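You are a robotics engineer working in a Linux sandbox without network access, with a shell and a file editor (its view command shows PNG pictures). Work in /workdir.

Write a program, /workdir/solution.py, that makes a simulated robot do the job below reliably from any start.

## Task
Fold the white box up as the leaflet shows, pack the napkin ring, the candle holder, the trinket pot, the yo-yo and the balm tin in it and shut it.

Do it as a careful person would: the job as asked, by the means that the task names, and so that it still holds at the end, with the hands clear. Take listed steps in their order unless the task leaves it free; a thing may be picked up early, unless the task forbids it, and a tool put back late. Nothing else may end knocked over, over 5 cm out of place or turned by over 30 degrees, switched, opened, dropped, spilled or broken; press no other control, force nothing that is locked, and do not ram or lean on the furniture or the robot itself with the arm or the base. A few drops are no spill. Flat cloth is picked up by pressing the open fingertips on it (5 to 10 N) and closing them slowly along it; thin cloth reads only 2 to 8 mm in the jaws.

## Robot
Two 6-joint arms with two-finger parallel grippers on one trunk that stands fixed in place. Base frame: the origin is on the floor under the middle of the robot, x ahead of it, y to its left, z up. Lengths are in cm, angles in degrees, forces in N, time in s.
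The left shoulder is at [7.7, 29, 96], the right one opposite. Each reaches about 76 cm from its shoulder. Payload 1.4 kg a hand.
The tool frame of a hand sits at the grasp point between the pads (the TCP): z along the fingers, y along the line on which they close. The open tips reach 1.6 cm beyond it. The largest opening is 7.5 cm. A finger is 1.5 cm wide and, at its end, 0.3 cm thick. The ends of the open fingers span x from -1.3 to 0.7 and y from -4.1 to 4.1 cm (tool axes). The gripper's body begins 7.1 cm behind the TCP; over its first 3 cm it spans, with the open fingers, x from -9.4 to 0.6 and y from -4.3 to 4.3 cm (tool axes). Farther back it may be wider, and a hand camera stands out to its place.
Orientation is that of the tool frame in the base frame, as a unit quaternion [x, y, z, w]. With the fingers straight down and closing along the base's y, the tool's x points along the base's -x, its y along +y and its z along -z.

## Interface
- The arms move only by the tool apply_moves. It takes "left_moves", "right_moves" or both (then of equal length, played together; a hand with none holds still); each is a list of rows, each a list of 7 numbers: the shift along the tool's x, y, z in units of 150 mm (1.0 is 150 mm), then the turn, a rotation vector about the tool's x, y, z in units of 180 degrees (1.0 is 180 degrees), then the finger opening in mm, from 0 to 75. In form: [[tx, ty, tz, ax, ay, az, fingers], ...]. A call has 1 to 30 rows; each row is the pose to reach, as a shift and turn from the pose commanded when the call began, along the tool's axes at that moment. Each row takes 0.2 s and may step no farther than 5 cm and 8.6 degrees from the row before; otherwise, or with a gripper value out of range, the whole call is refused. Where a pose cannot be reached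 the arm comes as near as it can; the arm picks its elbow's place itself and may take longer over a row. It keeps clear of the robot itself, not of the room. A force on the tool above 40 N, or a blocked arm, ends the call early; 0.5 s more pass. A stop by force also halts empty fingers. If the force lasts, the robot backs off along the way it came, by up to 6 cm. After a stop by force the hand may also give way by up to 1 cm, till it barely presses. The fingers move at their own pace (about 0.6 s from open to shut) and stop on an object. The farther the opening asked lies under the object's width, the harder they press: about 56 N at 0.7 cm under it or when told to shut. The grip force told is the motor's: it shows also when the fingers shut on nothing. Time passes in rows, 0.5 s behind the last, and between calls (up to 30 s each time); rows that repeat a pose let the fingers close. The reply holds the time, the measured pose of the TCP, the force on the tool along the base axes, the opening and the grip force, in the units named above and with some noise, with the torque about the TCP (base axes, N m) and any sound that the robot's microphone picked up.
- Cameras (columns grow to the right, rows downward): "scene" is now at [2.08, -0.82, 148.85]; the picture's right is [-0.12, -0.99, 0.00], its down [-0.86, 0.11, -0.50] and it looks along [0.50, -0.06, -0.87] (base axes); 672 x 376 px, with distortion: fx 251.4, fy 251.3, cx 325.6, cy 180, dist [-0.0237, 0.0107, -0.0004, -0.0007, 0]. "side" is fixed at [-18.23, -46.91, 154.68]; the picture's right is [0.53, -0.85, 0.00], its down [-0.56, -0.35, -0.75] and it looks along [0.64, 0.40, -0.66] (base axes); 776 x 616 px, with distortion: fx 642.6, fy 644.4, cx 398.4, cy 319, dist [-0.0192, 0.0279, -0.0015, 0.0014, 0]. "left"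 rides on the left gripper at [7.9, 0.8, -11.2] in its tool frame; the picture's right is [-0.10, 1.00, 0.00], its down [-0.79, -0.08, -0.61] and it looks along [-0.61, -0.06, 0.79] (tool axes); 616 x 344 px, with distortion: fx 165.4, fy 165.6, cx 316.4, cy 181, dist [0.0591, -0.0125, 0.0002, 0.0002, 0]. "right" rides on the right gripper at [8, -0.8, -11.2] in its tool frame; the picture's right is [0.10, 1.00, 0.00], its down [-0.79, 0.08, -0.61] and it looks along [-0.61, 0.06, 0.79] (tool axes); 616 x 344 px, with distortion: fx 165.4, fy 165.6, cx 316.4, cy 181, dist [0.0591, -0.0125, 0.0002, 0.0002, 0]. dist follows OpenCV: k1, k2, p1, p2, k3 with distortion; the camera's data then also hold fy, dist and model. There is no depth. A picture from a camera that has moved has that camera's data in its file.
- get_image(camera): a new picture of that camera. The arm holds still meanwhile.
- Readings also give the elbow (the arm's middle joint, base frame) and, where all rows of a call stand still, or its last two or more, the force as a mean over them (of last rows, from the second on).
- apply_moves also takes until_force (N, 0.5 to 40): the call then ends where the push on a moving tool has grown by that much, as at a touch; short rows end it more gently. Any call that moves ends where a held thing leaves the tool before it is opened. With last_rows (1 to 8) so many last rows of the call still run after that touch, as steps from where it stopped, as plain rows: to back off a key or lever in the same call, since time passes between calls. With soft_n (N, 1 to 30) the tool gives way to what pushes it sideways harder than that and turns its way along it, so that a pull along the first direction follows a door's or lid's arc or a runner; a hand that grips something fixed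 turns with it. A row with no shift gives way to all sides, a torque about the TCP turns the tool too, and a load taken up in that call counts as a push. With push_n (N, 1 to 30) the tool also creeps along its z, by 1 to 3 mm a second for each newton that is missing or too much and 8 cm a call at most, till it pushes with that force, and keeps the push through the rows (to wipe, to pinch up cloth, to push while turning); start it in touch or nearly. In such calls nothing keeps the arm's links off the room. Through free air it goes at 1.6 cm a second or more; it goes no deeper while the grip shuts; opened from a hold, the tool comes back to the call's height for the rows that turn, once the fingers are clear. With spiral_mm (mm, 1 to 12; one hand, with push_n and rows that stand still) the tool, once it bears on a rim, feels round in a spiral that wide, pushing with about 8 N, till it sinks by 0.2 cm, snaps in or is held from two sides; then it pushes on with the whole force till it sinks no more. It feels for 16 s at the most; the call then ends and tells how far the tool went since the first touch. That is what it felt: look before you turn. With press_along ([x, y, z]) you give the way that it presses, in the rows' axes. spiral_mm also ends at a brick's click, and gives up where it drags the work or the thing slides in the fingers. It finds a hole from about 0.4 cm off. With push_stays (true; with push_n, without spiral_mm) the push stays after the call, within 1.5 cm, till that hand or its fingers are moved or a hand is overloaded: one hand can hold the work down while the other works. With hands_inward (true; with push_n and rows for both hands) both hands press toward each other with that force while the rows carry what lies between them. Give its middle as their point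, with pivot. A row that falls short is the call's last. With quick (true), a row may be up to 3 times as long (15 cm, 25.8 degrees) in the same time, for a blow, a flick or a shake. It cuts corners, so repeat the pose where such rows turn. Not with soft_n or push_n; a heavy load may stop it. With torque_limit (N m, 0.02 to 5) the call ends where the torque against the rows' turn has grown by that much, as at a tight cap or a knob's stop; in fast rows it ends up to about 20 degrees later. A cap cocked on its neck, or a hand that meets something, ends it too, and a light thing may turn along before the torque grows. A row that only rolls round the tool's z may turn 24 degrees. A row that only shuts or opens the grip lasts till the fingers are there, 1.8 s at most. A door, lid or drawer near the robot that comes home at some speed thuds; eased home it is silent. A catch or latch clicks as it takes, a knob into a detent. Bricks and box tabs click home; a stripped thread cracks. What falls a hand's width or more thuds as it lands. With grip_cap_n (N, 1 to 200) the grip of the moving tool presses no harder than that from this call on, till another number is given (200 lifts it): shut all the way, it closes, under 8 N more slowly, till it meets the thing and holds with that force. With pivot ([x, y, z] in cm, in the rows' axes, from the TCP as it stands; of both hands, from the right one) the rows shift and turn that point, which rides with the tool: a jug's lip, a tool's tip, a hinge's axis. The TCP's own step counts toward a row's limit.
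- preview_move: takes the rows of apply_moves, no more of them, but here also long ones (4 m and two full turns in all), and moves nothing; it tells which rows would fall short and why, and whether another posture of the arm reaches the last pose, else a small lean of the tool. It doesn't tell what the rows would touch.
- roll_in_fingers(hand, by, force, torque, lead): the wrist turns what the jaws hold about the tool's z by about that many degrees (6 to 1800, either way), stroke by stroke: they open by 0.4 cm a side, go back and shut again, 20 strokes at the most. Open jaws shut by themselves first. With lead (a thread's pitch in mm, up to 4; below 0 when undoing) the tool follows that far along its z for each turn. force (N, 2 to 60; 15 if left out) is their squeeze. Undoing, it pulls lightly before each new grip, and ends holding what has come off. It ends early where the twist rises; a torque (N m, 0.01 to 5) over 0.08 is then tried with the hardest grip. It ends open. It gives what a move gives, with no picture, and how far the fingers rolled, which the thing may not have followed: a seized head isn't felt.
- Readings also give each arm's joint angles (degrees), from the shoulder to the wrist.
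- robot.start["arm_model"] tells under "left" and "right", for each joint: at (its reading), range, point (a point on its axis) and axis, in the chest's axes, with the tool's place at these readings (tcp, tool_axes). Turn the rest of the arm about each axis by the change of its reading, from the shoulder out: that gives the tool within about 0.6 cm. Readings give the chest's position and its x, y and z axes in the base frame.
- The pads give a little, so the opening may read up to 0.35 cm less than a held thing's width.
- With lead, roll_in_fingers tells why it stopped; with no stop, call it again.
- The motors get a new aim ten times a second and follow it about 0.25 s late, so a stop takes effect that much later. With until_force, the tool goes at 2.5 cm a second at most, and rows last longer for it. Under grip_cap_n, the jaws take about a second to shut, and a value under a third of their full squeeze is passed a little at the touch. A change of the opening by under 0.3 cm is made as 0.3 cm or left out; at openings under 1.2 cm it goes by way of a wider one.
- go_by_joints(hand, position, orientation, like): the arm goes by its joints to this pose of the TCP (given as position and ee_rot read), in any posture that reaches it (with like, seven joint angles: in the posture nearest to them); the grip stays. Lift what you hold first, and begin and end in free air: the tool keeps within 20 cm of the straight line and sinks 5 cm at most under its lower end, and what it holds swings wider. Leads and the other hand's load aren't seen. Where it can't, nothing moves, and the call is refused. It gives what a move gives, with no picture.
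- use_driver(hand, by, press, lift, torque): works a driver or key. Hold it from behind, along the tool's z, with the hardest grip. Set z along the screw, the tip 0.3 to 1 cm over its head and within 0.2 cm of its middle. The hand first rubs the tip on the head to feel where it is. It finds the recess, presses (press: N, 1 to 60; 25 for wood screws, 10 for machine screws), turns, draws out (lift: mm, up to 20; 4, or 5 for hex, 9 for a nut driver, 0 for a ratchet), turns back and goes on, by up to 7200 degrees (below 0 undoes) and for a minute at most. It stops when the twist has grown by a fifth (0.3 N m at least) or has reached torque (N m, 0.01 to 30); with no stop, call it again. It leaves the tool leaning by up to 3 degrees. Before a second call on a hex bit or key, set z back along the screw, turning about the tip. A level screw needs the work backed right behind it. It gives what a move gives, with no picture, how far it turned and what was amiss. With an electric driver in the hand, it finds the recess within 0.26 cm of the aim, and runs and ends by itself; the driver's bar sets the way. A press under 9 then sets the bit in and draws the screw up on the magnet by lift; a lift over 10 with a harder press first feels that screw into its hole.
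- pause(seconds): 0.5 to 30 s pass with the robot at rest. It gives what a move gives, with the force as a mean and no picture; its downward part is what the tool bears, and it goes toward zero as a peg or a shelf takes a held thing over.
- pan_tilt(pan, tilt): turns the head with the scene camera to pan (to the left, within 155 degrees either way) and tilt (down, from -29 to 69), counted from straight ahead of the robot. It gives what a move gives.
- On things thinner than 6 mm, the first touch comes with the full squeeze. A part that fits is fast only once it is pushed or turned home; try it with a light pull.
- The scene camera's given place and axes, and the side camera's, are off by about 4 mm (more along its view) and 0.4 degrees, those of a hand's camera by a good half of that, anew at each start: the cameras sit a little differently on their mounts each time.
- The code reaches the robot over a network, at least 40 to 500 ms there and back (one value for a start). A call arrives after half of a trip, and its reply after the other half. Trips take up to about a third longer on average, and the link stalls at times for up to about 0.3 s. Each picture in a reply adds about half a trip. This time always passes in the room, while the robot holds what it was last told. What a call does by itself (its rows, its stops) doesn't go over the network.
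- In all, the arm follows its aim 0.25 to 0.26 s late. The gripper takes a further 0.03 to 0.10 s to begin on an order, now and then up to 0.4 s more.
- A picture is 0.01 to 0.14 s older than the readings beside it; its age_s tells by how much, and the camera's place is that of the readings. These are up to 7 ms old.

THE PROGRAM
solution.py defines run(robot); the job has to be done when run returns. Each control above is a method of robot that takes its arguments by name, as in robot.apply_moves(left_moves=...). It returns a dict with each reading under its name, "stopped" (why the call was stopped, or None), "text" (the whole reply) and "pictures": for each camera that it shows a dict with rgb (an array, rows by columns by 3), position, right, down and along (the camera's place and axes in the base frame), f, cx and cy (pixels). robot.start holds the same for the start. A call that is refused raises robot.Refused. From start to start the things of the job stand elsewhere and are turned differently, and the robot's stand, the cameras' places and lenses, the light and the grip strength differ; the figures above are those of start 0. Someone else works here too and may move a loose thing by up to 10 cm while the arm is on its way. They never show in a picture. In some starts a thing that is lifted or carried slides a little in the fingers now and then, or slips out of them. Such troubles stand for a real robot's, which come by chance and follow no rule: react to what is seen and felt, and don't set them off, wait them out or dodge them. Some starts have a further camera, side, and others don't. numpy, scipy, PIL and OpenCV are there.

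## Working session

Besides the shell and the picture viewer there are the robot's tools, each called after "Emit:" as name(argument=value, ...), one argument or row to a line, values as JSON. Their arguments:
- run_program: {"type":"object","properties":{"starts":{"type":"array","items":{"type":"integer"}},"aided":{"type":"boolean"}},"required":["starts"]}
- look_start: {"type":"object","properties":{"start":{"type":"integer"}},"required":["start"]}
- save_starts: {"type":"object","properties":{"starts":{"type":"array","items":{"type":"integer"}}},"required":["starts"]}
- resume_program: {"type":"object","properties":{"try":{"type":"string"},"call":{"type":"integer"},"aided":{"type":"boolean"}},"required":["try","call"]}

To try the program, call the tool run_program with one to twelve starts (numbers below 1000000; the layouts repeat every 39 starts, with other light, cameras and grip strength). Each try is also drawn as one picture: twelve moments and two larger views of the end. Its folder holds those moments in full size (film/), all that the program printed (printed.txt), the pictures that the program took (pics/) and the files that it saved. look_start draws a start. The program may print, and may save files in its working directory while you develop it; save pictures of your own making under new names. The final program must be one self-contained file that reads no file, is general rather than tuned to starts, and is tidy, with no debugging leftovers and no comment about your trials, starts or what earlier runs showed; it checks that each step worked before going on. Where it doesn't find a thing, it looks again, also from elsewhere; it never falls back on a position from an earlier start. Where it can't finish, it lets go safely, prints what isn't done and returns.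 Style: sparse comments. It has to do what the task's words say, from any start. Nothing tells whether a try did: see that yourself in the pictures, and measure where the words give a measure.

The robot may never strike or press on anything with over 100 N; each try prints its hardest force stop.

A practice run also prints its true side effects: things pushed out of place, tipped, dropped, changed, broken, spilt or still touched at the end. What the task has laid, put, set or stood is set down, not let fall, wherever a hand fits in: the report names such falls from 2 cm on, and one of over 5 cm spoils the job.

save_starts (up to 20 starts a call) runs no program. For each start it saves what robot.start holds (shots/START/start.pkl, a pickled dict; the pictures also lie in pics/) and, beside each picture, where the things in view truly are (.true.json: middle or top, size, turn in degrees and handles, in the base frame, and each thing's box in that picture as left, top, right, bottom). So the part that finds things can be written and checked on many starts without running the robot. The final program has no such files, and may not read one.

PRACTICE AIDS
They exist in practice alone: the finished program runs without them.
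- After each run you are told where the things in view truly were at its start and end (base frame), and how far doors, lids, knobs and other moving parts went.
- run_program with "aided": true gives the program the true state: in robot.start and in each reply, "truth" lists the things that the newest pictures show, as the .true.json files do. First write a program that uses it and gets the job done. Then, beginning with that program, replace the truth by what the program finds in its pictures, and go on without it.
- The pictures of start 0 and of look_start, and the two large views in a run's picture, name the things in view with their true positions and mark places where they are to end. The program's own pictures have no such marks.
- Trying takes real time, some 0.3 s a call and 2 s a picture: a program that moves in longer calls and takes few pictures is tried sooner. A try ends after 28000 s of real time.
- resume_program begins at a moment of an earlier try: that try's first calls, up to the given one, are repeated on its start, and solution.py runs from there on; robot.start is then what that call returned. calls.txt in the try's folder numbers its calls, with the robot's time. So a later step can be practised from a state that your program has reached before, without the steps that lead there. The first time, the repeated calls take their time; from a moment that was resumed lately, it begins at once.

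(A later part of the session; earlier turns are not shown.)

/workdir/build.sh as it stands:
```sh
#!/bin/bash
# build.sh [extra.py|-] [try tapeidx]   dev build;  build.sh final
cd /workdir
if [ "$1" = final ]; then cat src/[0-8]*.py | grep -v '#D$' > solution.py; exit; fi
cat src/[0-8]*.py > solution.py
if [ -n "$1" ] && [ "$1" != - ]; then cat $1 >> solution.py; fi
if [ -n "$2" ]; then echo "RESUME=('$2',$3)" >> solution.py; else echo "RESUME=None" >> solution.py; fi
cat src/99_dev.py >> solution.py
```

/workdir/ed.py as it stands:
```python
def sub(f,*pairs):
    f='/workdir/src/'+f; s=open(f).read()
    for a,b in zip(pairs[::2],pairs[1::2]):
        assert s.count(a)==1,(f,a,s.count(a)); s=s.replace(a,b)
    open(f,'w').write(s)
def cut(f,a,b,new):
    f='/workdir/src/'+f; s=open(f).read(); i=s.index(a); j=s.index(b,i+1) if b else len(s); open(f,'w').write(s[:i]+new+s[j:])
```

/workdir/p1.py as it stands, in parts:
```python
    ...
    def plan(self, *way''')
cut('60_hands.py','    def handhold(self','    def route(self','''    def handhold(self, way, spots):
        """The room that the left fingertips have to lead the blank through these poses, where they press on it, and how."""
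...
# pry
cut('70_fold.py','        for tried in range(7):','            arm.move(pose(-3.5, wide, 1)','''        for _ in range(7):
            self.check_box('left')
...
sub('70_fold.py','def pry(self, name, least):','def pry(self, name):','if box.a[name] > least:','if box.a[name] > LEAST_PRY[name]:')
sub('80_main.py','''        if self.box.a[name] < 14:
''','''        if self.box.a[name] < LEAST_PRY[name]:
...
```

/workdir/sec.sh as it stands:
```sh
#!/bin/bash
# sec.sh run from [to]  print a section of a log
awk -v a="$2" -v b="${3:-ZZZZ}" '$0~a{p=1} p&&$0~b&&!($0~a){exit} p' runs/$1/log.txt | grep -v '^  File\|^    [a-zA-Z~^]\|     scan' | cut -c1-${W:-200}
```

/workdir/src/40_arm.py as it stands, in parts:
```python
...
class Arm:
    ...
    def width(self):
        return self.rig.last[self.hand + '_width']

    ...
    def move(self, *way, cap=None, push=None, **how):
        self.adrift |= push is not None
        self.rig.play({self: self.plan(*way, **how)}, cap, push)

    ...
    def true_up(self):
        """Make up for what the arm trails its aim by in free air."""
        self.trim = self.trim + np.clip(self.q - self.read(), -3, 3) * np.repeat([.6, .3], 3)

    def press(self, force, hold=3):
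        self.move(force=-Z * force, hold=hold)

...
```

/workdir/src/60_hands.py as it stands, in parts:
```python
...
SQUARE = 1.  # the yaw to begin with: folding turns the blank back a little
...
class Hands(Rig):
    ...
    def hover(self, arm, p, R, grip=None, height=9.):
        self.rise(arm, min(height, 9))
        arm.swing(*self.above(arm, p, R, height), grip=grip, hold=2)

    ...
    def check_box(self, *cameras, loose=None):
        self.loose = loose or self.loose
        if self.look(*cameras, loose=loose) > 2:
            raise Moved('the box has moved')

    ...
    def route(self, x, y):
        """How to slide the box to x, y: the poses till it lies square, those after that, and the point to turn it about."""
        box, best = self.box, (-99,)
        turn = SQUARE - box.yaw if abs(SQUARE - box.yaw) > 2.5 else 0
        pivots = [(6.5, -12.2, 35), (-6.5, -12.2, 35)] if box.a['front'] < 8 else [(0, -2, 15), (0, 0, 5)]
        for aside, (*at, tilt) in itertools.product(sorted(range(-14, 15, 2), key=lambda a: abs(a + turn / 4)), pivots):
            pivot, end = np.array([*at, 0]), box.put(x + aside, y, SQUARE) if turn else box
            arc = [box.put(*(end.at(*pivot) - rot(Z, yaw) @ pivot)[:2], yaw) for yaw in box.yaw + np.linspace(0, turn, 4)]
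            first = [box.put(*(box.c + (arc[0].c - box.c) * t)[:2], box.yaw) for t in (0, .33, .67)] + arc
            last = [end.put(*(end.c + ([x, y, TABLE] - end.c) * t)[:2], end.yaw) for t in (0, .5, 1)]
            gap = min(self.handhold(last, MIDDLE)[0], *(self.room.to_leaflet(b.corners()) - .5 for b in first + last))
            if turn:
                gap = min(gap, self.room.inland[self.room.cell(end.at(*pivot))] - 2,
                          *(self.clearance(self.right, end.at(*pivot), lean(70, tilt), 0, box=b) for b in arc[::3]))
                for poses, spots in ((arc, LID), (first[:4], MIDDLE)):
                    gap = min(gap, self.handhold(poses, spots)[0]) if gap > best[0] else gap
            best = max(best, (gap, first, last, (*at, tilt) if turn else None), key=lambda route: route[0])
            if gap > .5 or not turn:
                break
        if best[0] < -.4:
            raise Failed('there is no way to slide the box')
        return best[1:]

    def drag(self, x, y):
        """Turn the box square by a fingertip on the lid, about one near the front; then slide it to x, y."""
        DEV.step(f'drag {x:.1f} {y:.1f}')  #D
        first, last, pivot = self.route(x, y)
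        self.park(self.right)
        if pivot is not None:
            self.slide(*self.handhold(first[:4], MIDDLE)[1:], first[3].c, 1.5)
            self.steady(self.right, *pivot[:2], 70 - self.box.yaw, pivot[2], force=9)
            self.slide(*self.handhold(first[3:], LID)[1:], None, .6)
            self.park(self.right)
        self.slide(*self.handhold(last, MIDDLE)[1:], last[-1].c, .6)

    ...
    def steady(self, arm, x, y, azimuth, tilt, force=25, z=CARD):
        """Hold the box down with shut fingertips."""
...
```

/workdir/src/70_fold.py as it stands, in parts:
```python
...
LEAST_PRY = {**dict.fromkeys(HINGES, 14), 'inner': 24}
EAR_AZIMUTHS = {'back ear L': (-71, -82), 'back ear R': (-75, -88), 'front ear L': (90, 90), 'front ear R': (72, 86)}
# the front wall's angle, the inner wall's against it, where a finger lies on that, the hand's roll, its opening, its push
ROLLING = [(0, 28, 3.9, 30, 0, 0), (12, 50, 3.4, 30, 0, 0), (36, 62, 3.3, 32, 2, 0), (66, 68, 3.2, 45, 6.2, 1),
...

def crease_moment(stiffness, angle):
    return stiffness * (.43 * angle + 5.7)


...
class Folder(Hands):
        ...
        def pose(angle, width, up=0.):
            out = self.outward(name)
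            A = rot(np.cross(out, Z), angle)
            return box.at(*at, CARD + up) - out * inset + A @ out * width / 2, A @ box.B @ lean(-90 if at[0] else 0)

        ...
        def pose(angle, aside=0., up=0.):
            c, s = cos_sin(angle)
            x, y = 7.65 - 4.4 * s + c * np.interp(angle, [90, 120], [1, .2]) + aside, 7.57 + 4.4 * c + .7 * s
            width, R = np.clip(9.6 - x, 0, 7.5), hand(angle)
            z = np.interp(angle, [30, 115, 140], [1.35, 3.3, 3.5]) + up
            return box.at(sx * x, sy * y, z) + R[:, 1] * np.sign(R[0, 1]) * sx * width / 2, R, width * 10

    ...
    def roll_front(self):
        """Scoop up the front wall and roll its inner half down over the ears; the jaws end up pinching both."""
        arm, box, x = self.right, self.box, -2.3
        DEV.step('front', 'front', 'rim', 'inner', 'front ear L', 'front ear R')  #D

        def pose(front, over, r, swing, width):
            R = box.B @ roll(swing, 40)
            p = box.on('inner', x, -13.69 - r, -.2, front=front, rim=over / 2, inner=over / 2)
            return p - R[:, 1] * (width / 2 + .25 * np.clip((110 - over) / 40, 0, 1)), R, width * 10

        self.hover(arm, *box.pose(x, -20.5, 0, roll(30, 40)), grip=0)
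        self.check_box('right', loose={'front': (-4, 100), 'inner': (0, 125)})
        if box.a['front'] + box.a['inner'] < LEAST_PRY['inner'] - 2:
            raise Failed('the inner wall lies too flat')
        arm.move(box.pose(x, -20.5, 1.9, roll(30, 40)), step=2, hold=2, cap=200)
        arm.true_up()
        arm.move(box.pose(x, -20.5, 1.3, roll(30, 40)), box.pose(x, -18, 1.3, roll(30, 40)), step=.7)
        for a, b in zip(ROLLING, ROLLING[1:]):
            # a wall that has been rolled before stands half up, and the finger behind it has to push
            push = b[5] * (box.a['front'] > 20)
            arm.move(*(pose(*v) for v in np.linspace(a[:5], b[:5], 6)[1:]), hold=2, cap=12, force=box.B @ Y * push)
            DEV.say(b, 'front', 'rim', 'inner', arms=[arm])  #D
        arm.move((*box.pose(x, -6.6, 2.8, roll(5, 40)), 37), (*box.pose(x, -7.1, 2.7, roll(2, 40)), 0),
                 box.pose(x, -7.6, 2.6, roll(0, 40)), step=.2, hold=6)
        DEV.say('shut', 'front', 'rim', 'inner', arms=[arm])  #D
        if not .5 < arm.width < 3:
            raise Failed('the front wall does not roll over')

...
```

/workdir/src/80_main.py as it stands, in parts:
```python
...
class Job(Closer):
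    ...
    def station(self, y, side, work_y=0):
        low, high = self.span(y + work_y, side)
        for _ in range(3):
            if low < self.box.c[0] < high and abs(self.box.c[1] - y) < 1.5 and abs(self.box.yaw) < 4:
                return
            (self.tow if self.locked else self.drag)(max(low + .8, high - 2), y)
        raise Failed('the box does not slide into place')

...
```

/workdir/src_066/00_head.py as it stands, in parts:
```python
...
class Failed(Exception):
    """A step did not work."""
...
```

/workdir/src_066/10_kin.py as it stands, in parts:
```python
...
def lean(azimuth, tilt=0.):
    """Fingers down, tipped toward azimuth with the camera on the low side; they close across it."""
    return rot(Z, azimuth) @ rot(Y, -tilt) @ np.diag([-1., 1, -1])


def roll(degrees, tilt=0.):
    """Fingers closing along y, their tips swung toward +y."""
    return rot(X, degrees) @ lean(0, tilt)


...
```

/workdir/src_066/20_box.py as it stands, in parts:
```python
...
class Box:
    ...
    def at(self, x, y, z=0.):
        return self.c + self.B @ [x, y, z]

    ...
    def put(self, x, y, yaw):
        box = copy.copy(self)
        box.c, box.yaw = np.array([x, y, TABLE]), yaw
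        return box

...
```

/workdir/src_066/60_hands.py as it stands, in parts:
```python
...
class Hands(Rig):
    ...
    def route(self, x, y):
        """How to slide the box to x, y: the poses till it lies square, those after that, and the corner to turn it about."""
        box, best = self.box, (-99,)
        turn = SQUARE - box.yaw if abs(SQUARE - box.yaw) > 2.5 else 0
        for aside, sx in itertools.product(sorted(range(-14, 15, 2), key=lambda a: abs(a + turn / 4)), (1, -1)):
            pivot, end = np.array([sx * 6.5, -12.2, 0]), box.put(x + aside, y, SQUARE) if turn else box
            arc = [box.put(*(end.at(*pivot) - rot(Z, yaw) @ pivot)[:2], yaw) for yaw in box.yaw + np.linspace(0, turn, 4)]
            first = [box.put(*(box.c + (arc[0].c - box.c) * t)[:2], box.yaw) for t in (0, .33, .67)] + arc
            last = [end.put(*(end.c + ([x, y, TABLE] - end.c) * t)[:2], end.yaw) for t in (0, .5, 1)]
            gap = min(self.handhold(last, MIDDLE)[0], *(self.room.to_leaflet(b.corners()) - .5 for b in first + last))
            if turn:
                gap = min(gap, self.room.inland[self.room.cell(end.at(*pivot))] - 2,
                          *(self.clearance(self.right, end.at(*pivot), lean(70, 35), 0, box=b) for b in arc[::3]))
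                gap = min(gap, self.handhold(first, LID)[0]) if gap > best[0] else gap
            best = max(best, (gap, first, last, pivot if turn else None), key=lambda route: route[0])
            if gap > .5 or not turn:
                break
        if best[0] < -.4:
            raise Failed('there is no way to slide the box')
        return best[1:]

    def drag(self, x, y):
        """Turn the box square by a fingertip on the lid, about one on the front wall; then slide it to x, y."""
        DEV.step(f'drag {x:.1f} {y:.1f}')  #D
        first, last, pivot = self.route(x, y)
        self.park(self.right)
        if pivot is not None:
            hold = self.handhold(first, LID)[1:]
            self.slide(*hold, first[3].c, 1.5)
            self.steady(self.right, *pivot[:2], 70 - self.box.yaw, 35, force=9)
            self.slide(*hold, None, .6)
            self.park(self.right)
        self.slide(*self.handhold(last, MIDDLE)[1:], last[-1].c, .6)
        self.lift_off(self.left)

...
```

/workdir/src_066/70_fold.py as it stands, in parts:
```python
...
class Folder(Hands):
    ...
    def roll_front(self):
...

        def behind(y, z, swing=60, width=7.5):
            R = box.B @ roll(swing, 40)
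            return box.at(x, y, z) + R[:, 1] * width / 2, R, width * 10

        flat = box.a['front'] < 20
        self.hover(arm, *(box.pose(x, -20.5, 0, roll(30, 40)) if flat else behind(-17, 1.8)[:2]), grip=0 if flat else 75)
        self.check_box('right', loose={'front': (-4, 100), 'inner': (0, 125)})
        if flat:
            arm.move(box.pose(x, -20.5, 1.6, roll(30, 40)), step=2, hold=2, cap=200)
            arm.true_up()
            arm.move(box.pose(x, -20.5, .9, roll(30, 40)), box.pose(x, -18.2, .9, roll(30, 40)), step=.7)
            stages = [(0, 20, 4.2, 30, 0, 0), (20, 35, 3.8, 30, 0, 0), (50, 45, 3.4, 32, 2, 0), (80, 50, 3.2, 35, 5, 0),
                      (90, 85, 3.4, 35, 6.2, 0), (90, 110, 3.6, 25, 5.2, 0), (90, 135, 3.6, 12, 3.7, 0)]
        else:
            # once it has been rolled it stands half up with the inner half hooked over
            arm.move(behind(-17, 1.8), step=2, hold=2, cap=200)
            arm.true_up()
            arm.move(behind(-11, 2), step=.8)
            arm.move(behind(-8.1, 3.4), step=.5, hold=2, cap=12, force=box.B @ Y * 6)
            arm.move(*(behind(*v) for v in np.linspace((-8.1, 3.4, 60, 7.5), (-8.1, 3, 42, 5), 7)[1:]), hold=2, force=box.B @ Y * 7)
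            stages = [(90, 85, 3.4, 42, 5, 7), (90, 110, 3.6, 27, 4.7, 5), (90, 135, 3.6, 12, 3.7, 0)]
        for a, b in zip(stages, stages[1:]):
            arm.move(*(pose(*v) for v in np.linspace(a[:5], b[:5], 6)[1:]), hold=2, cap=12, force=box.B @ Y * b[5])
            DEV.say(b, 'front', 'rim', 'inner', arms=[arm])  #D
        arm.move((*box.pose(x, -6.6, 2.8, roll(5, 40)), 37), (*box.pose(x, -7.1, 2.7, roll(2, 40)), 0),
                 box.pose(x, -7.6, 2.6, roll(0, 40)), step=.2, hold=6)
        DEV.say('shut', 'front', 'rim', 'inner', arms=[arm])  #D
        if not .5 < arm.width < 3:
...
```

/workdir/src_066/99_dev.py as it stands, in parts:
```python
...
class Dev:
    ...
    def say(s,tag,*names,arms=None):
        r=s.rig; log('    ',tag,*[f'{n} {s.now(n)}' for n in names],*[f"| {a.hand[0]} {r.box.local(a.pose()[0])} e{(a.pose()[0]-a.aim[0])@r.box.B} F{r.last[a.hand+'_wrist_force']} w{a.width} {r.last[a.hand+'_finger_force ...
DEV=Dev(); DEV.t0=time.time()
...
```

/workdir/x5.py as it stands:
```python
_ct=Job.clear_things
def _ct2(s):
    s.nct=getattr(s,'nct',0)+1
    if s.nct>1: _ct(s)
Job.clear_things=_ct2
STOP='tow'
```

```bash
cd /workdir && W=210 ./sec.sh 068_start8 '== front' | grep -v 'REPLAY' | head -60;  W=210 ./sec.sh 067_start8 '== steady left' '== front' | grep -E 'look|holds|out'
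```

```text
== front #292 t=422 real=362
  poor look ('right',) 0.9 66 [0.11 0.06 1.13]
   #295 look s r 0.98/267 moved 0.04 [39.23 18.9 ] -0.1 err [-0.77 -0.  ] -0.1 | front -1 (0.3) | inner 33 (30.7)
     (12, 50, 3.4, 30, 0, 0) front 7.9 rim 6.3 inner 49.2 | r [ -2.09 -15.73   4.28] e[ 0.21 -0.29 -0.12] F[1.6, -0.7, -4.5] w0.0 39.1 
     (36, 62, 3.3, 32, 2, 0) front 23.0 rim 11.3 inner 63.9 | r [ -2.14 -13.96   5.8 ] e[ 0.16 -0.85 -0.61] F[-2.9, -7.1, 0.8] w2.02 0.0 
     (66, 68, 3.2, 45, 6.2, 1) front 55.3 rim 10.8 inner 80.6 | r [ -2.04 -10.39   5.48] e[ 0.26 -0.23 -0.08] F[-0.1, -2.1, 3.7] w6.19 0.0 
  !! stopped in row 7 (right hand): the held thing left the tool; the commanded pose is now the measured one
     (90, 80, 3.3, 40, 5.6, 6) front 70.8 rim 9.0 inner 92.8 | r [-1.6  -6.74  4.74] e[ 0.7  -0.2   0.11] F[-2.5, -6.7, 5.0] w5.63 1.8 
  !! stopped in row 6 (right hand): the held thing left the tool; the commanded pose is now the measured one
     (90, 110, 3.6, 25, 5.1, 4) front 76.3 rim 9.0 inner 105.9 | r [-1.62 -6.31  3.9 ] e[ 0.68 -0.09  0.37] F[0.9, -3.1, 5.6] w4.98 1.1 
     (90, 135, 3.6, 12, 3.7, 0) front 80.5 rim 6.1 inner 118.8 | r [-1.58 -6.22  3.31] e[0.72 0.19 0.57] F[-2.0, -5.9, 5.6] w4.26 8.9 
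     shut front 84.5 rim 3.2 inner 126.4 | r [-1.56 -6.27  3.12] e[0.74 1.33 0.52] F[1.3, -3.1, 0.9] w4.03 12.8 
  FAILED Failed('the front wall does not roll over')
   #318 look s 0.98/280 moved 1.83 [38.19 19.64] -2.3 err [-0.81 -0.06] -0.3 | front 48 (47.4) | inner 76 (73.7)
== drag 39.0 18.0 #318 t=481 real=440
   #320 look l 0.91/266 moved 0.09 [38.26 19.68] -2.3 err [-0.74 -0.02] -0.3
     stroke [-3.14 -1.68] | l [-2.53  9.38  0.03] e[ 0.92  0.4  -0.27] F[6.1, 3.5, 12.6] w0.0 39.1 
     stroke [-3.14 -1.68] | l [-4.07  8.53  0.06] e[ 0.32 -0.05 -0.24] F[7.0, 3.2, 11.8] w0.0 39.4 
   #328 look s l 0.92/395 moved 0.42 [35.   17.82] -1.3 err [-0.9  -0.08] -0.3
     after | l [-0.46 10.63  0.09] e[ 0.24  0.1  -0.21] F[-1.8, 0.6, 7.2] w0.0 39.4 
== steady right 0 -2 #330 t=496 real=458
   #332 look r 0.94/176 moved 0.19 [35.   17.95] -1.0 err [-0.8   0.05] -0.0
  !! right hand out of reach, approached as far as the arm can row 1 (row 1: the arm would meet the other arm; short by 0.7 cm and 1.0 degrees)
  FAILED Blocked('right hand out of reach, approached as far as the arm can')
   #345 look s 0.99/273 moved 0.19 [35.1  17.85] -1.2 err [-0.7   0.05] -0.2 | front 42 (46.0) | inner 82 (73.5)
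== drag 39.0 18.0 #345 t=517 real=477
   #347 look l 0.86/248 moved 0.06 [35.09 17.83] -1.4 err [-0.71  0.03] -0.4
     stroke [3.91 0.17] | l [ 3.21 11.18  0.07] e[-0.8  -0.06 -0.23] F[-9.2, -1.0, 10.8] w0.0 39.3 
     stroke [3.91 0.17] | l [ 3.86 11.23  0.06] e[-0.94 -0.07 -0.24] F[-7.4, -1.2, 12.3] w0.0 39.6 
   #355 look s l 0.92/399 moved 1.16 [37.64 17.95] -2.2 err [-0.76  0.05] 0.8
     after | l [ 1.   10.98 -0.01] e[-0.16 -0.09 -0.31] F[3.3, -0.3, 19.0] w0.0 39.2 
     stroke [1.36 0.05] | l [ 1.77 11.06  0.1 ] e[-0.89 -0.05 -0.2 ] F[-8.5, -0.5, 9.6] w0.0 39.2 
     stroke [1.36 0.05] | l [ 2.07 11.07  0.06] e[-1.47 -0.08 -0.24] F[-7.8, 0.5, 10.3] w0.0 39.3 
     stroke [1.36 0.05] | l [ 2.44 11.1   0.07] e[-1.68 -0.08 -0.23] F[-7.0, -0.7, 11.0] w0.0 39.7 
   #361 look s l 0.96/411 moved 0.25 [38.61 17.92] -2.5 err [-0.79  0.02] 0.5
     after | l [ 1.22 10.94 -0.03] e[-0.19 -0.16 -0.33] F[4.1, -0.2, 19.3] w0.0 39.5 
== steady left 0 3.7 #364 t=541 real=508
   #368 look l 0.80/140 moved 0.16 [38.6 17.8] -2.7 err [-0.8 -0.1] 0.3
     holds | l [-0.42  3.94  0.24] e[-0.42  0.24 -0.42] F[-2.0, 1.7, 21.0] w0.0 39.6 
   #373 look r 0.87/80 moved 0.67 [38.89 18.35] -2.5 err [-0.51  0.45] 0.5 | side L 83 (86.3) | side R 91 (89.6)
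== ease side R #373 t=552 real=519
     out side R 82.7 | r [ 7.76 -3.05  4.3 ] e[0.23 0.15 0.2 ] F[-5.2, -4.3, 1.2] w0.0 35.0 
   #380 look r 0.86/77 moved 0.16 [39.02 18.41] -2.4 err [-0.38  0.51] 0.6 | side L 82 (86.3) | side R 85 (82.7)
== ease side L #380 t=561 real=530
== front #380 t=561 real=530
  poor look ('right',) 0.41 7 [0.14 0.35 3.55]
   #383 look s r 0.92/201 moved 0.65 [38.64 17.89] -2.4 err [-0.66 -0.01] 0.6 | front 39 (45.6) | inner 88 (73.4)
     (12, 50, 3.4, 30, 0, 0) front 45.6 rim 1.4 inner 73.4 | r [ -2.25 -15.16   4.49] e[0.05 0.27 0.09] F[1.7, -0.2, -3.3] w0.0 35.1 
     (36, 62, 3.3, 32, 2, 0) front 45.6 rim 1.4 inner 73.4 | r [ -2.23 -12.8    6.52] e[0.07 0.3  0.11] F[-1.7, -3.4, 0.8] w1.96 0.0 
     (66, 68, 3.2, 45, 6.2, 1) front 61.7 rim 2.3 inner 87.0 | r [ -2.37 -10.09   5.46] e[-0.07  0.06 -0.1 ] F[-1.6, -2.5, 3.0] w6.19 0.1 
  !! stopped in row 7 (right hand): the held thing left the tool; the commanded pose is now the measured one
     (90, 80, 3.3, 40, 5.6, 6) front 64.5 rim 3.4 inner 104.0 | r [-2.22 -6.77  4.4 ] e[ 0.08 -0.23 -0.24] F[-0.2, -5.1, 2.7] w5.49 2.8 
     (90, 110, 3.6, 25, 5.1, 4) front 74.5 rim 3.2 inner 109.9 | r [-2.18 -6.11  3.84] e[0.12 0.1  0.3 ] F[-3.2, -9.3, 5.3] w5.15 5.8 
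     (90, 135, 3.6, 12, 3.7, 0) front 77.6 rim 3.2 inner 118.7 | r [-2.08 -6.21  3.14] e[0.22 0.2  0.4 ] F[-4.0, -7.0, 7.2] w4.65 9.8 
     shut front 82.3 rim 2.9 inner 123.2 | r [-2.13 -6.22  2.88] e[0.17 1.38 0.28] F[0.4, -5.1, 0.4] w4.54 9.4 
  FAILED Failed('the front wall does not roll over')
   #405 look s 0.99/284 moved 1.15 [38.27 18.63] -3.7 err [-0.73 -0.07] 0.3 | front 48 (47.4) | inner 77 (73.7)
== steady left 0 3.7 #406 t=607 real=587
   #408 look l 0.83/143 moved 0.26 [38.25 18.45] -4.0 err [-0.75 -0.25] 0.0
     holds | l [-0.45  3.88  0.23] e[-0.45  0.18 -0.43] F[-0.8, 1.1, 21.5] w0.0 38.8 
   #254 look l 0.92/187 moved 0.06 [39.29 18.91] -0.1 err [-0.71  0.01] -0.1
     holds | l [-0.43  3.84  0.2 ] e[-0.43  0.14 -0.46] F[0.2, 0.8, 23.6] w0.0 39.4 
   #259 look r 0.92/113 moved 0.07 [39.3  18.95] 0.0 err [-0.7   0.05] 0.0 | front ear L -34 (-35.6)
   #268 look r 0.93/127 moved 0.13 [39.24 19.04] 0.1 err [-0.76  0.14] 0.1 | front ear L 84 (86.2)
   #271 look r 0.71/113 moved 0.11 [39.2 19. ] -0.1 err [-0.8  0.1] -0.1 | front ear R -34 (-34.6)
   #280 look r 0.87/125 moved 0.34 [39.48 18.86] -0.2 err [-0.52 -0.04] -0.2 | front ear R 86 (88.2)
  poor look ('right',) 0.98 46 [0.01 0.22 0.08]
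   #284 look s r 0.99/155 moved 0.30 [39.2  18.87] -0.1 err [-0.8  -0.03] -0.1 | side L 88 (86.7) | side R 90 (90.1)
     out side R 87.5 | r [ 7.64 -3.22  4.31] e[ 0.11 -0.02  0.21] F[-7.1, -5.6, 0.9] w0.0 39.3 
  poor look ('right',) 0.98 57 [0.01 0.04 0.05]
   #292 look s r 0.98/163 moved 0.05 [39.23 18.87] -0.1 err [-0.77 -0.03] -0.1 | side L 87 (86.7) | side R 88 (87.5)
```

View /workdir/runs/068_start8/film.png

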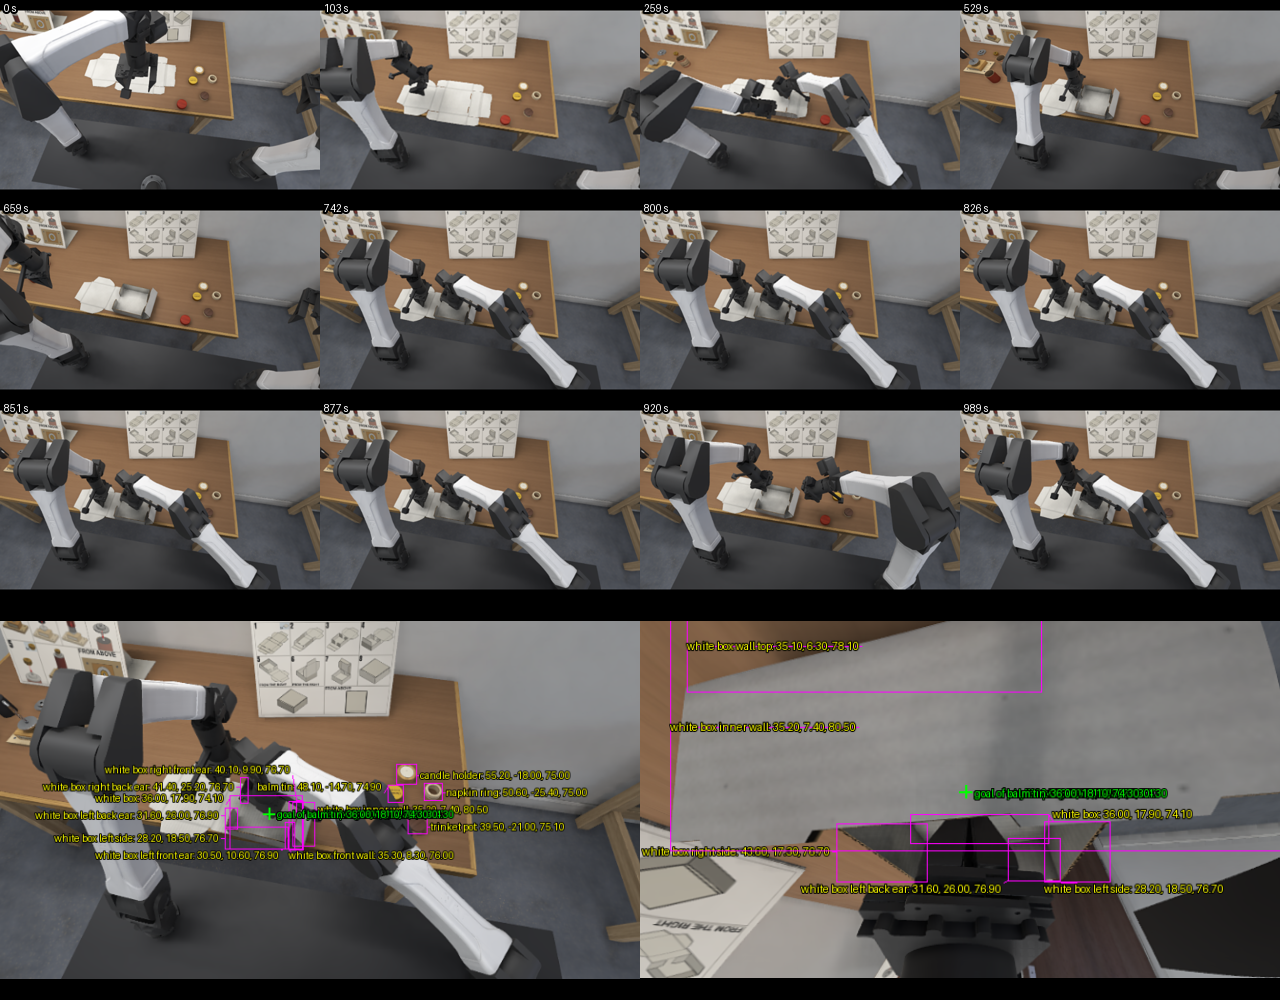

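```bash
cd /workdir && for s in 15 21 9 10 32; do echo "-- $s"; W=150 ./sec.sh 067_start$s '== front' '== seat' | grep -E '^     (\(90, 1|shut)' ; done;  for s in 15 21 12 36 9 1 8 10 13 32; do echo -n "$s: ";  W=150 ./sec.sh 067_start$s '== sweep side L' '== steady' | grep est | tail -1; done
```

```text
-- 15
     (90, 110, 3.6, 25, 5.2, 0) front 90.5 rim 12.8 inner 89.3 | r [-1.4  -5.72  4.38] e[0.9  0.53 0.87] F[-0.5, -5.5, 4.7] w5.17 0.1 
     (90, 135, 3.6, 12, 3.7, 0) front 90.0 rim 12.6 inner 115.8 | r [-1.44 -6.12  3.58] e[0.86 0.28 0.84] F[0.0, -0.1, 6.3] w3.6 3.0 
     shut front 89.9 rim 19.0 inner 123.1 | r [-1.4  -6.55  3.26] e[0.9  1.05 0.66] F[1.1, 3.0, 5.5] w2.82 8.1 
-- 21
     (90, 110, 3.6, 25, 5.2, 0) front 90.5 rim 11.4 inner 93.2 | r [-1.68 -5.74  4.28] e[0.62 0.51 0.77] F[-2.3, -5.3, 4.8] w5.15 0.4 
     (90, 135, 3.6, 12, 3.7, 0) front 90.5 rim 10.7 inner 120.8 | r [-1.66 -6.21  3.46] e[0.64 0.2  0.73] F[-1.3, -5.9, 4.2] w3.56 1.9 
     shut front 90.4 rim 22.2 inner 126.8 | r [-1.66 -6.67  3.25] e[0.64 0.93 0.65] F[0.6, -5.4, 1.3] w2.42 9.0 
-- 9
     (90, 110, 3.6, 25, 5.2, 0) front 90.1 rim 9.3 inner 99.3 | r [-1.64 -6.13  4.07] e[0.66 0.13 0.56] F[-1.0, -1.3, 4.0] w5.19 0.6 
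     (90, 135, 3.6, 12, 3.7, 0) front 90.5 rim 10.2 inner 122.2 | r [-1.63 -6.3   3.34] e[0.67 0.1  0.61] F[-1.0, -5.3, 3.6] w3.55 0.7 
     shut front 90.4 rim 25.9 inner 127.8 | r [-1.62 -6.89  3.08] e[0.68 0.71 0.48] F[-0.6, -3.8, 2.0] w2.17 7.9 
-- 10
     (90, 110, 3.6, 25, 5.2, 0) front 90.5 rim 11.1 inner 96.1 | r [-1.72 -5.83  4.1 ] e[0.58 0.43 0.59] F[-2.1, -5.3, 4.0] w5.1 0.0 
     (90, 135, 3.6, 12, 3.7, 0) front 88.9 rim 9.6 inner 125.1 | r [-1.77 -6.3   3.2 ] e[0.53 0.1  0.46] F[0.6, -2.1, 3.8] w3.54 1.0 
     shut front 90.5 rim 25.6 inner 130.4 | r [-1.72 -6.89  2.99] e[0.58 0.71 0.39] F[-0.6, -1.7, 1.6] w2.06 7.2 
-- 32
     (90, 110, 3.6, 25, 5.2, 0) front 90.5 rim 12.8 inner 85.9 | r [-1.58 -5.76  4.58] e[0.72 0.5  1.07] F[-1.5, -5.1, 2.9] w5.34 0.6 
     (90, 135, 3.6, 12, 3.7, 0) front 89.4 rim 10.9 inner 118.7 | r [-1.59 -6.25  3.49] e[0.71 0.15 0.75] F[0.4, -2.4, 3.7] w3.62 2.3 
     shut front 90.4 rim 19.7 inner 126.1 | r [-1.56 -6.72  3.35] e[0.74 0.88 0.75] F[-1.5, -4.8, 2.3] w2.48 7.3 
15:      159 est 157 f 11.5 side L 154.7 | l [-4.12  0.06  1.88] e[ 0.14  0.06 -0.  ] F[-5.1, 2.4, 12.1] w0.0 40.2 
21:      159 est 158 f 11.0 side L 157.1 | l [-3.6   0.24  2.06] e[0.43 0.24 0.14] F[-3.5, 0.4, 8.5] w0.0 40.9 
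12:      159 est 156 f 15.5 side L 157.7 | l [-4.22  0.26  1.82] e[ 0.04  0.26 -0.16] F[-3.4, 0.9, 11.0] w0.0 39.8 
36:      159 est 157 f 15.5 side L 158.2 | l [-4.2   0.29  1.78] e[ 0.06  0.29 -0.24] F[-2.9, 1.5, 10.7] w0.0 44.5 
9:      159 est 156 f 19.5 side L 159.2 | l [-4.11  0.35  1.77] e[ 0.15  0.35 -0.2 ] F[-4.5, 2.3, 14.2] w0.0 43.8 
1:      159 est 154 f 23.5 side L 158.3 | l [-4.23  0.38  1.79] e[ 0.03  0.38 -0.22] F[-6.1, 0.1, 11.8] w0.0 45.9 
8:      159 est 158 f 13.0 side L 160.3 | l [-4.18  0.03  1.74] e[ 0.09  0.03 -0.15] F[-6.4, 1.9, 16.1] w0.0 36.6 
10:      159 est 157 f 11.5 side L 159.5 | l [-4.41  0.16  1.76] e[-0.14  0.16 -0.12] F[-8.8, 2.7, 13.3] w0.0 43.1 
13:      159 est 157 f 11.5 side L 157.0 | l [-4.24  0.27  1.86] e[ 0.02  0.27 -0.16] F[-7.6, 3.2, 14.8] w0.0 42.3 
32:      159 est 156 f 15.5 side L 158.1 | l [-4.32  0.25  1.77] e[-0.05  0.25 -0.42] F[-5.7, 1.1, 10.1] w0.0 45.6 
```

```bash
cd /workdir && python3 - <<'E'
from ed import *
cut('70_fold.py',"# the front wall's angle, the inner","\n\ndef crease_moment",'')
cut('70_fold.py',"        self.hover(arm, *box.pose(x, -20.5, 0, roll(30, 40)), grip=0)",'        arm.move((*box.pose(x, -6.6, 2.8','''        def behind(y, z, swing=60, width=7.5):
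            R = box.B @ roll(swing, 40)
            return box.at(x, y, z) + R[:, 1] * width / 2, R, width * 10

        flat = box.a['front'] < 20
        self.hover(arm, *(box.pose(x, -20.5, 0, roll(30, 40)) if flat else behind(-17, 1.8)[:2]), grip=0 if flat else 75)
        self.check_box('right', loose={'front': (-4, 100), 'inner': (0, 125)})
        if flat:
            if box.a['inner'] < LEAST_PRY['inner'] - 2:
                raise Failed('the inner wall lies too flat')
            arm.move(box.pose(x, -20.5, 1.9, roll(30, 40)), step=2, hold=2, cap=200)
            arm.true_up()
            arm.move(box.pose(x, -20.5, 1.3, roll(30, 40)), box.pose(x, -18, 1.3, roll(30, 40)), step=.7)
            stages = [(0, 28, 3.9, 30, 0, 0), (14, 48, 3.5, 30, 0, 0), (45, 52, 3.3, 32, 2, 0), (80, 50, 3.2, 38, 5.3, 0),
                      (90, 85, 3.4, 35, 6.2, 0), (90, 110, 3.6, 25, 5.2, 0), (90, 135, 3.6, 12, 3.7, 0)]
        else:
            # once it has been rolled it stands half up, and is caught from behind
            arm.move(behind(-17, 1.8), step=2, hold=2, cap=200)
            arm.true_up()
            arm.move(behind(-11, 2), step=.8)
            arm.move(behind(-8.1, 3.4, 60, 6.3), step=.5, hold=2, cap=12, force=box.B @ Y * 6)
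            arm.move(*(behind(*v) for v in np.linspace((-8.1, 3.4, 60, 6.3), (-8.1, 3, 42, 5), 7)[1:]), hold=2, force=box.B @ Y * 7)
            stages = [(90, 85, 3.4, 42, 5, 7), (90, 110, 3.6, 27, 4.7, 5), (90, 135, 3.6, 12, 3.7, 0)]
        for a, b in zip(stages, stages[1:]):
            arm.move(*(pose(*v) for v in np.linspace(a[:5], b[:5], 6)[1:]), hold=2, cap=12, force=box.B @ Y * b[5])
            DEV.say(b, 'front', 'rim', 'inner', arms=[arm])  #D
''')
sub('70_fold.py','.5 < arm.width < 3:','.5 < arm.width < 3.3:')
sub('60_hands.py','''        pivots = [(6.5, -12.2, 35), (-6.5, -12.2, 35)] if box.a['front'] < 8 else [(0, -2, 15), (0, 0, 5)]
        for aside, (*at, tilt) in itertools.product(sorted(range(-14, 15, 2), key=lambda a: abs(a + turn / 4)), pivots):
            pivot, end = np.array([*at, 0]), box.put(x + aside, y, SQUARE) if turn else box
''','''        for aside, sx in itertools.product(sorted(range(-14, 15, 2), key=lambda a: abs(a + turn / 4)), (1, -1)):
            pivot, end = np.array([sx * 6.5, -12.2, 0]), box.put(x + aside, y, SQUARE) if turn else box
''','lean(70, tilt), 0, box=b)','lean(70, 35), 0, box=b)','(*at, tilt) if turn else None)','pivot if turn else None)',
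'self.steady(self.right, *pivot[:2], 70 - self.box.yaw, pivot[2], force=9)','self.steady(self.right, *pivot[:2], 70 - self.box.yaw, 35, force=9)',
'and the point to turn it about','and the corner to turn it about','about one near the front;','about one on the front wall;',
"if abs(SQUARE - box.yaw) > 2.5 else 0","if abs(SQUARE - box.yaw) > 2.5 and box.a['front'] < 20 else 0")
sub('80_main.py',"""        for _ in range(3):
            if low < self.box.c[0] < high and abs(self.box.c[1] - y) < 1.5 and abs(self.box.yaw) < 4:""",
"""        askew = 4 if self.locked or self.box.a['front'] < 20 else 14
        for _ in range(3):
            if low < self.box.c[0] < high and abs(self.box.c[1] - y) < 1.5 and abs(self.box.yaw) < askew:""")
E
grep -n -A3 'EAR_AZIMUTHS =' src/70_fold.py; ./build.sh x5.py 067_start8 292
```

```text
8:EAR_AZIMUTHS = {'back ear L': (-71, -82), 'back ear R': (-75, -88), 'front ear L': (90, 90), 'front ear R': (72, 86)}
9-
10-
11-def crease_moment(stiffness, angle):
```

Emit:
resume_program(
  try="067_start8",
  call=292,
  aided=true,
)

```text
start 8: the program ran to its end; ended at 485 s after 26 calls; force stops 0; side effects: none; picture: runs/069_start8/film.png
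truly, at the start (base frame, cm): white box middle [50.2, 13.8, 74.1], turned 1.0 degrees; napkin ring middle [50.6, -25.4, 75.0], turned 22.0 degrees; white box inside top [50.2, 14.0, 74.3], turned 1.0 degrees; candle holder middle [55.2, -18.0, 75.0], turned -1.0 degrees; trinket pot middle [39.5, -21.0, 75.1], turned 137.0 degrees; yo-yo middle [33.3, -9.4, 75.1], turned 78.0 degrees; balm tin middle [48.1, -14.7, 74.9], turned 97.0 degrees; white box left side middle [40.0, 13.6, 74.1], turned to -0.0 degrees (shut 90.0, open 0.0); white box left front ear middle [40.2, 3.1, 74.1], turned to -0.0 degrees (shut 90.0, open 0.0); white box left back ear middle [39.8, 24.0, 74.1], turned to 0.0 degrees (shut 90.0, open 0.0); white box front wall middle [50.4, 3.3, 74.1], turned to -0.0 degrees (shut 90.0, open 0.0); white box wall top middle [50.5, 0.4, 74.1], turned to -0.0 degrees (shut 90.0, open 0.0); white box inner wall middle [50.5, -2.4, 74.1], turned to -0.0 degrees (shut 90.0, open 0.0); white box back wall middle [50.0, 24.3, 74.1], turned to -0.0 degrees (shut 90.0, open 0.0); white box left lid wing middle [40.7, 34.4, 74.1], turned to 0.0 degrees (shut 90.0, open 0.0); white box lid middle [49.8, 34.2, 74.1], turned to 0.0 degrees (shut 90.0, open 0.0)
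truly, at the end (base frame, cm): white box middle [39.9, 18.9, 74.1], turned 0.0 degrees; napkin ring middle [50.6, -25.4, 75.0], turned 22.0 degrees; white box inside top [39.9, 19.0, 74.3], turned 0.0 degrees; candle holder middle [55.2, -18.0, 75.0], turned -1.0 degrees; trinket pot middle [39.5, -21.0, 75.1], turned 137.0 degrees; yo-yo middle [33.3, -9.4, 75.1], turned 78.0 degrees; balm tin middle [48.1, -14.7, 74.9], turned 97.0 degrees; white box wall top middle [39.9, 11.3, 79.3], turned to 88.9 degrees (shut 90.0, open 0.0); white box left front ear middle [35.1, 11.3, 76.7], turned to 89.6 degrees (shut 90.0, open 0.0); white box inner wall middle [39.9, 11.6, 76.7], turned to 90.3 degrees (shut 90.0, open 0.0); white box front wall middle [39.9, 10.9, 76.7], turned to 89.4 degrees (shut 90.0, open 0.0); white box right side middle [47.6, 18.8, 76.7], turned to 89.3 degrees (shut 90.0, open 0.0); white box right back ear middle [44.7, 26.5, 76.7], turned to 88.4 degrees (shut 90.0, open 0.0); white box right front ear middle [44.6, 11.3, 76.7], turned to 89.6 degrees (shut 90.0, open 0.0); white box left side middle [32.2, 18.9, 76.7], turned to 89.3 degrees (shut 90.0, open 0.0); white box back wall middle [39.9, 29.3, 74.1], turned to -0.0 degrees (shut 90.0, open 0.0)
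truly, parts that move: white box left side turns from 90 (shut) to 0 (open) degrees: -0 at the start, -0 to 89.3 on the way, 89.3 at the end; white box left front ear turns from 90 (shut) to 0 (open) degrees: -0 at the start, -0 to 90.1 on the way, 89.6 at the end; white box left back ear turns from 90 (shut) to 0 (open) degrees: 0 at the start, 0 to 87.4 on the way, 87.3 at the end; white box front wall turns from 90 (shut) to 0 (open) degrees: -0 at the start, -0 to 90.5 on the way, 89.4 at the end; white box wall top turns from 90 (shut) to 0 (open) degrees: -0 at the start, -0 to 90.2 on the way, 88.9 at the end; white box inner wall turns from 90 (shut) to 0 (open) degrees: -0 at the start, -0 to 128.4 on the way, 90.3 at the end; white box back wall turns from 90 (shut) to 0 (open) degrees: -0 at the start, -0 to 0.3 on the way, -0 at the end; white box left lid wing turns from 90 (shut) to 0 (open) degrees: 0 at the start, 0 to 0 on the way, 0 at the end
CRASH
```

```bash
cd /workdir && W=170 ./sec.sh 069_start8 '== front' | grep -v 'REPLAY' | head -36
```

```text
== front #292 t=422 real=19
  poor look ('right',) 0.89 66 [0.11 0.06 1.15]
   #295 look s r 0.96/263 moved 0.05 [39.23 18.91] -0.1 err [-0.77  0.01] -0.1 | front -0 (0.3) | inner 32 (30.7)
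     (14, 48, 3.5, 30, 0, 0) front 9.1 rim 6.2 inner 48.1 | r [ -2.03 -15.76   4.58] e[ 0.27 -0.33 -0.09] F[1.8, -0.8, -4.4] w0.0 39.1 
     (45, 52, 3.3, 32, 2, 0) front 31.7 rim 10.7 inner 61.7 | r [ -2.06 -13.22   6.65] e[ 0.24 -0.63 -0.39] F[-0.6, -3.1, 3.1] w2.02 0.0 
     (80, 50, 3.2, 38, 5.3, 0) front 75.2 rim 9.6 inner 57.8 | r [-1.92 -8.85  6.86] e[0.38 0.14 0.23] F[-2.6, -4.9, 3.4] w5.29 0.0 
     (90, 85, 3.4, 35, 6.2, 0) front 90.5 rim 12.3 inner 69.9 | r [-1.74 -6.29  5.21] e[0.56 0.46 0.82] F[-1.9, -4.1, 3.9] w6.19 0.5 
     (90, 110, 3.6, 25, 5.2, 0) front 90.5 rim 12.4 inner 92.5 | r [-1.47 -5.86  4.34] e[0.83 0.4  0.82] F[-2.1, -5.3, 4.3] w5.04 0.4 
     (90, 135, 3.6, 12, 3.7, 0) front 90.5 rim 10.6 inner 120.1 | r [-1.47 -6.19  3.39] e[0.83 0.21 0.66] F[-1.7, -4.9, 5.1] w3.7 1.3 
     shut front 90.4 rim 24.7 inner 128.4 | r [-1.5  -6.85  3.16] e[0.8  0.75 0.56] F[-0.4, -4.4, 0.6] w2.18 7.7 
== seat #304 t=463 real=55
  !! stopped in row 4 (right hand): the held thing left the tool; the commanded pose is now the measured one
     press front 90.5 rim 82.8 inner 97.7 | l [ 5.19 -7.09  4.95] e[-0.41  0.26 -0.65] F[1.6, -0.9, 27.2] w0.0 39.2 | r [-2.07 -7.41  2.63] e[ 0.23 -0.01  0.13] F[-1.8, -
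     close front 90.1 rim 83.7 inner 96.8 | l [ 5.49 -7.23  5.33] e[-0.11  0.12 -0.27] F[3.7, -1.7, 10.5] w0.0 39.7 | r [-2.02 -7.63  2.31] e[ 0.28 -0.03  0.11] F[1.2, 3.
     press front 90.1 rim 83.8 inner 96.7 | l [ 5.14 -7.11  4.75] e[-0.46  0.24 -0.85] F[2.4, -2.3, 29.7] w0.0 39.0 | r [-2.   -7.61  2.3 ] e[ 0.3  -0.01  0.1 ] F[1.3, 3.
     ease front 90.5 rim 90.1 inner 90.4 | l [ 5.14 -7.06  4.73] e[-0.46  0.29 -0.87] F[2.4, -1.6, 27.5] w0.0 39.3 | r [-1.97 -7.6   2.36] e[ 0.33 -0.    0.16] F[-0.4, 0.
     open front 89.4 rim 88.9 inner 90.3 | l [ 6.84  4.09 10.51] e[-0.16  0.09 -0.49] F[6.8, -1.3, -0.1] w0.0 38.9 | r [-1.98 -7.62  2.34] e[ 0.32 -0.02  0.14] F[0.3, 0.5
== STOP 485.1
Traceback (most recent call last):
RuntimeError: stop

END real 79 cpu 19
```

```bash
cd /workdir && ./build.sh && python3 dry3.py 4 | tail -1
```

```text
4 dry ok, t= 993 shifts 2 drags 1
```

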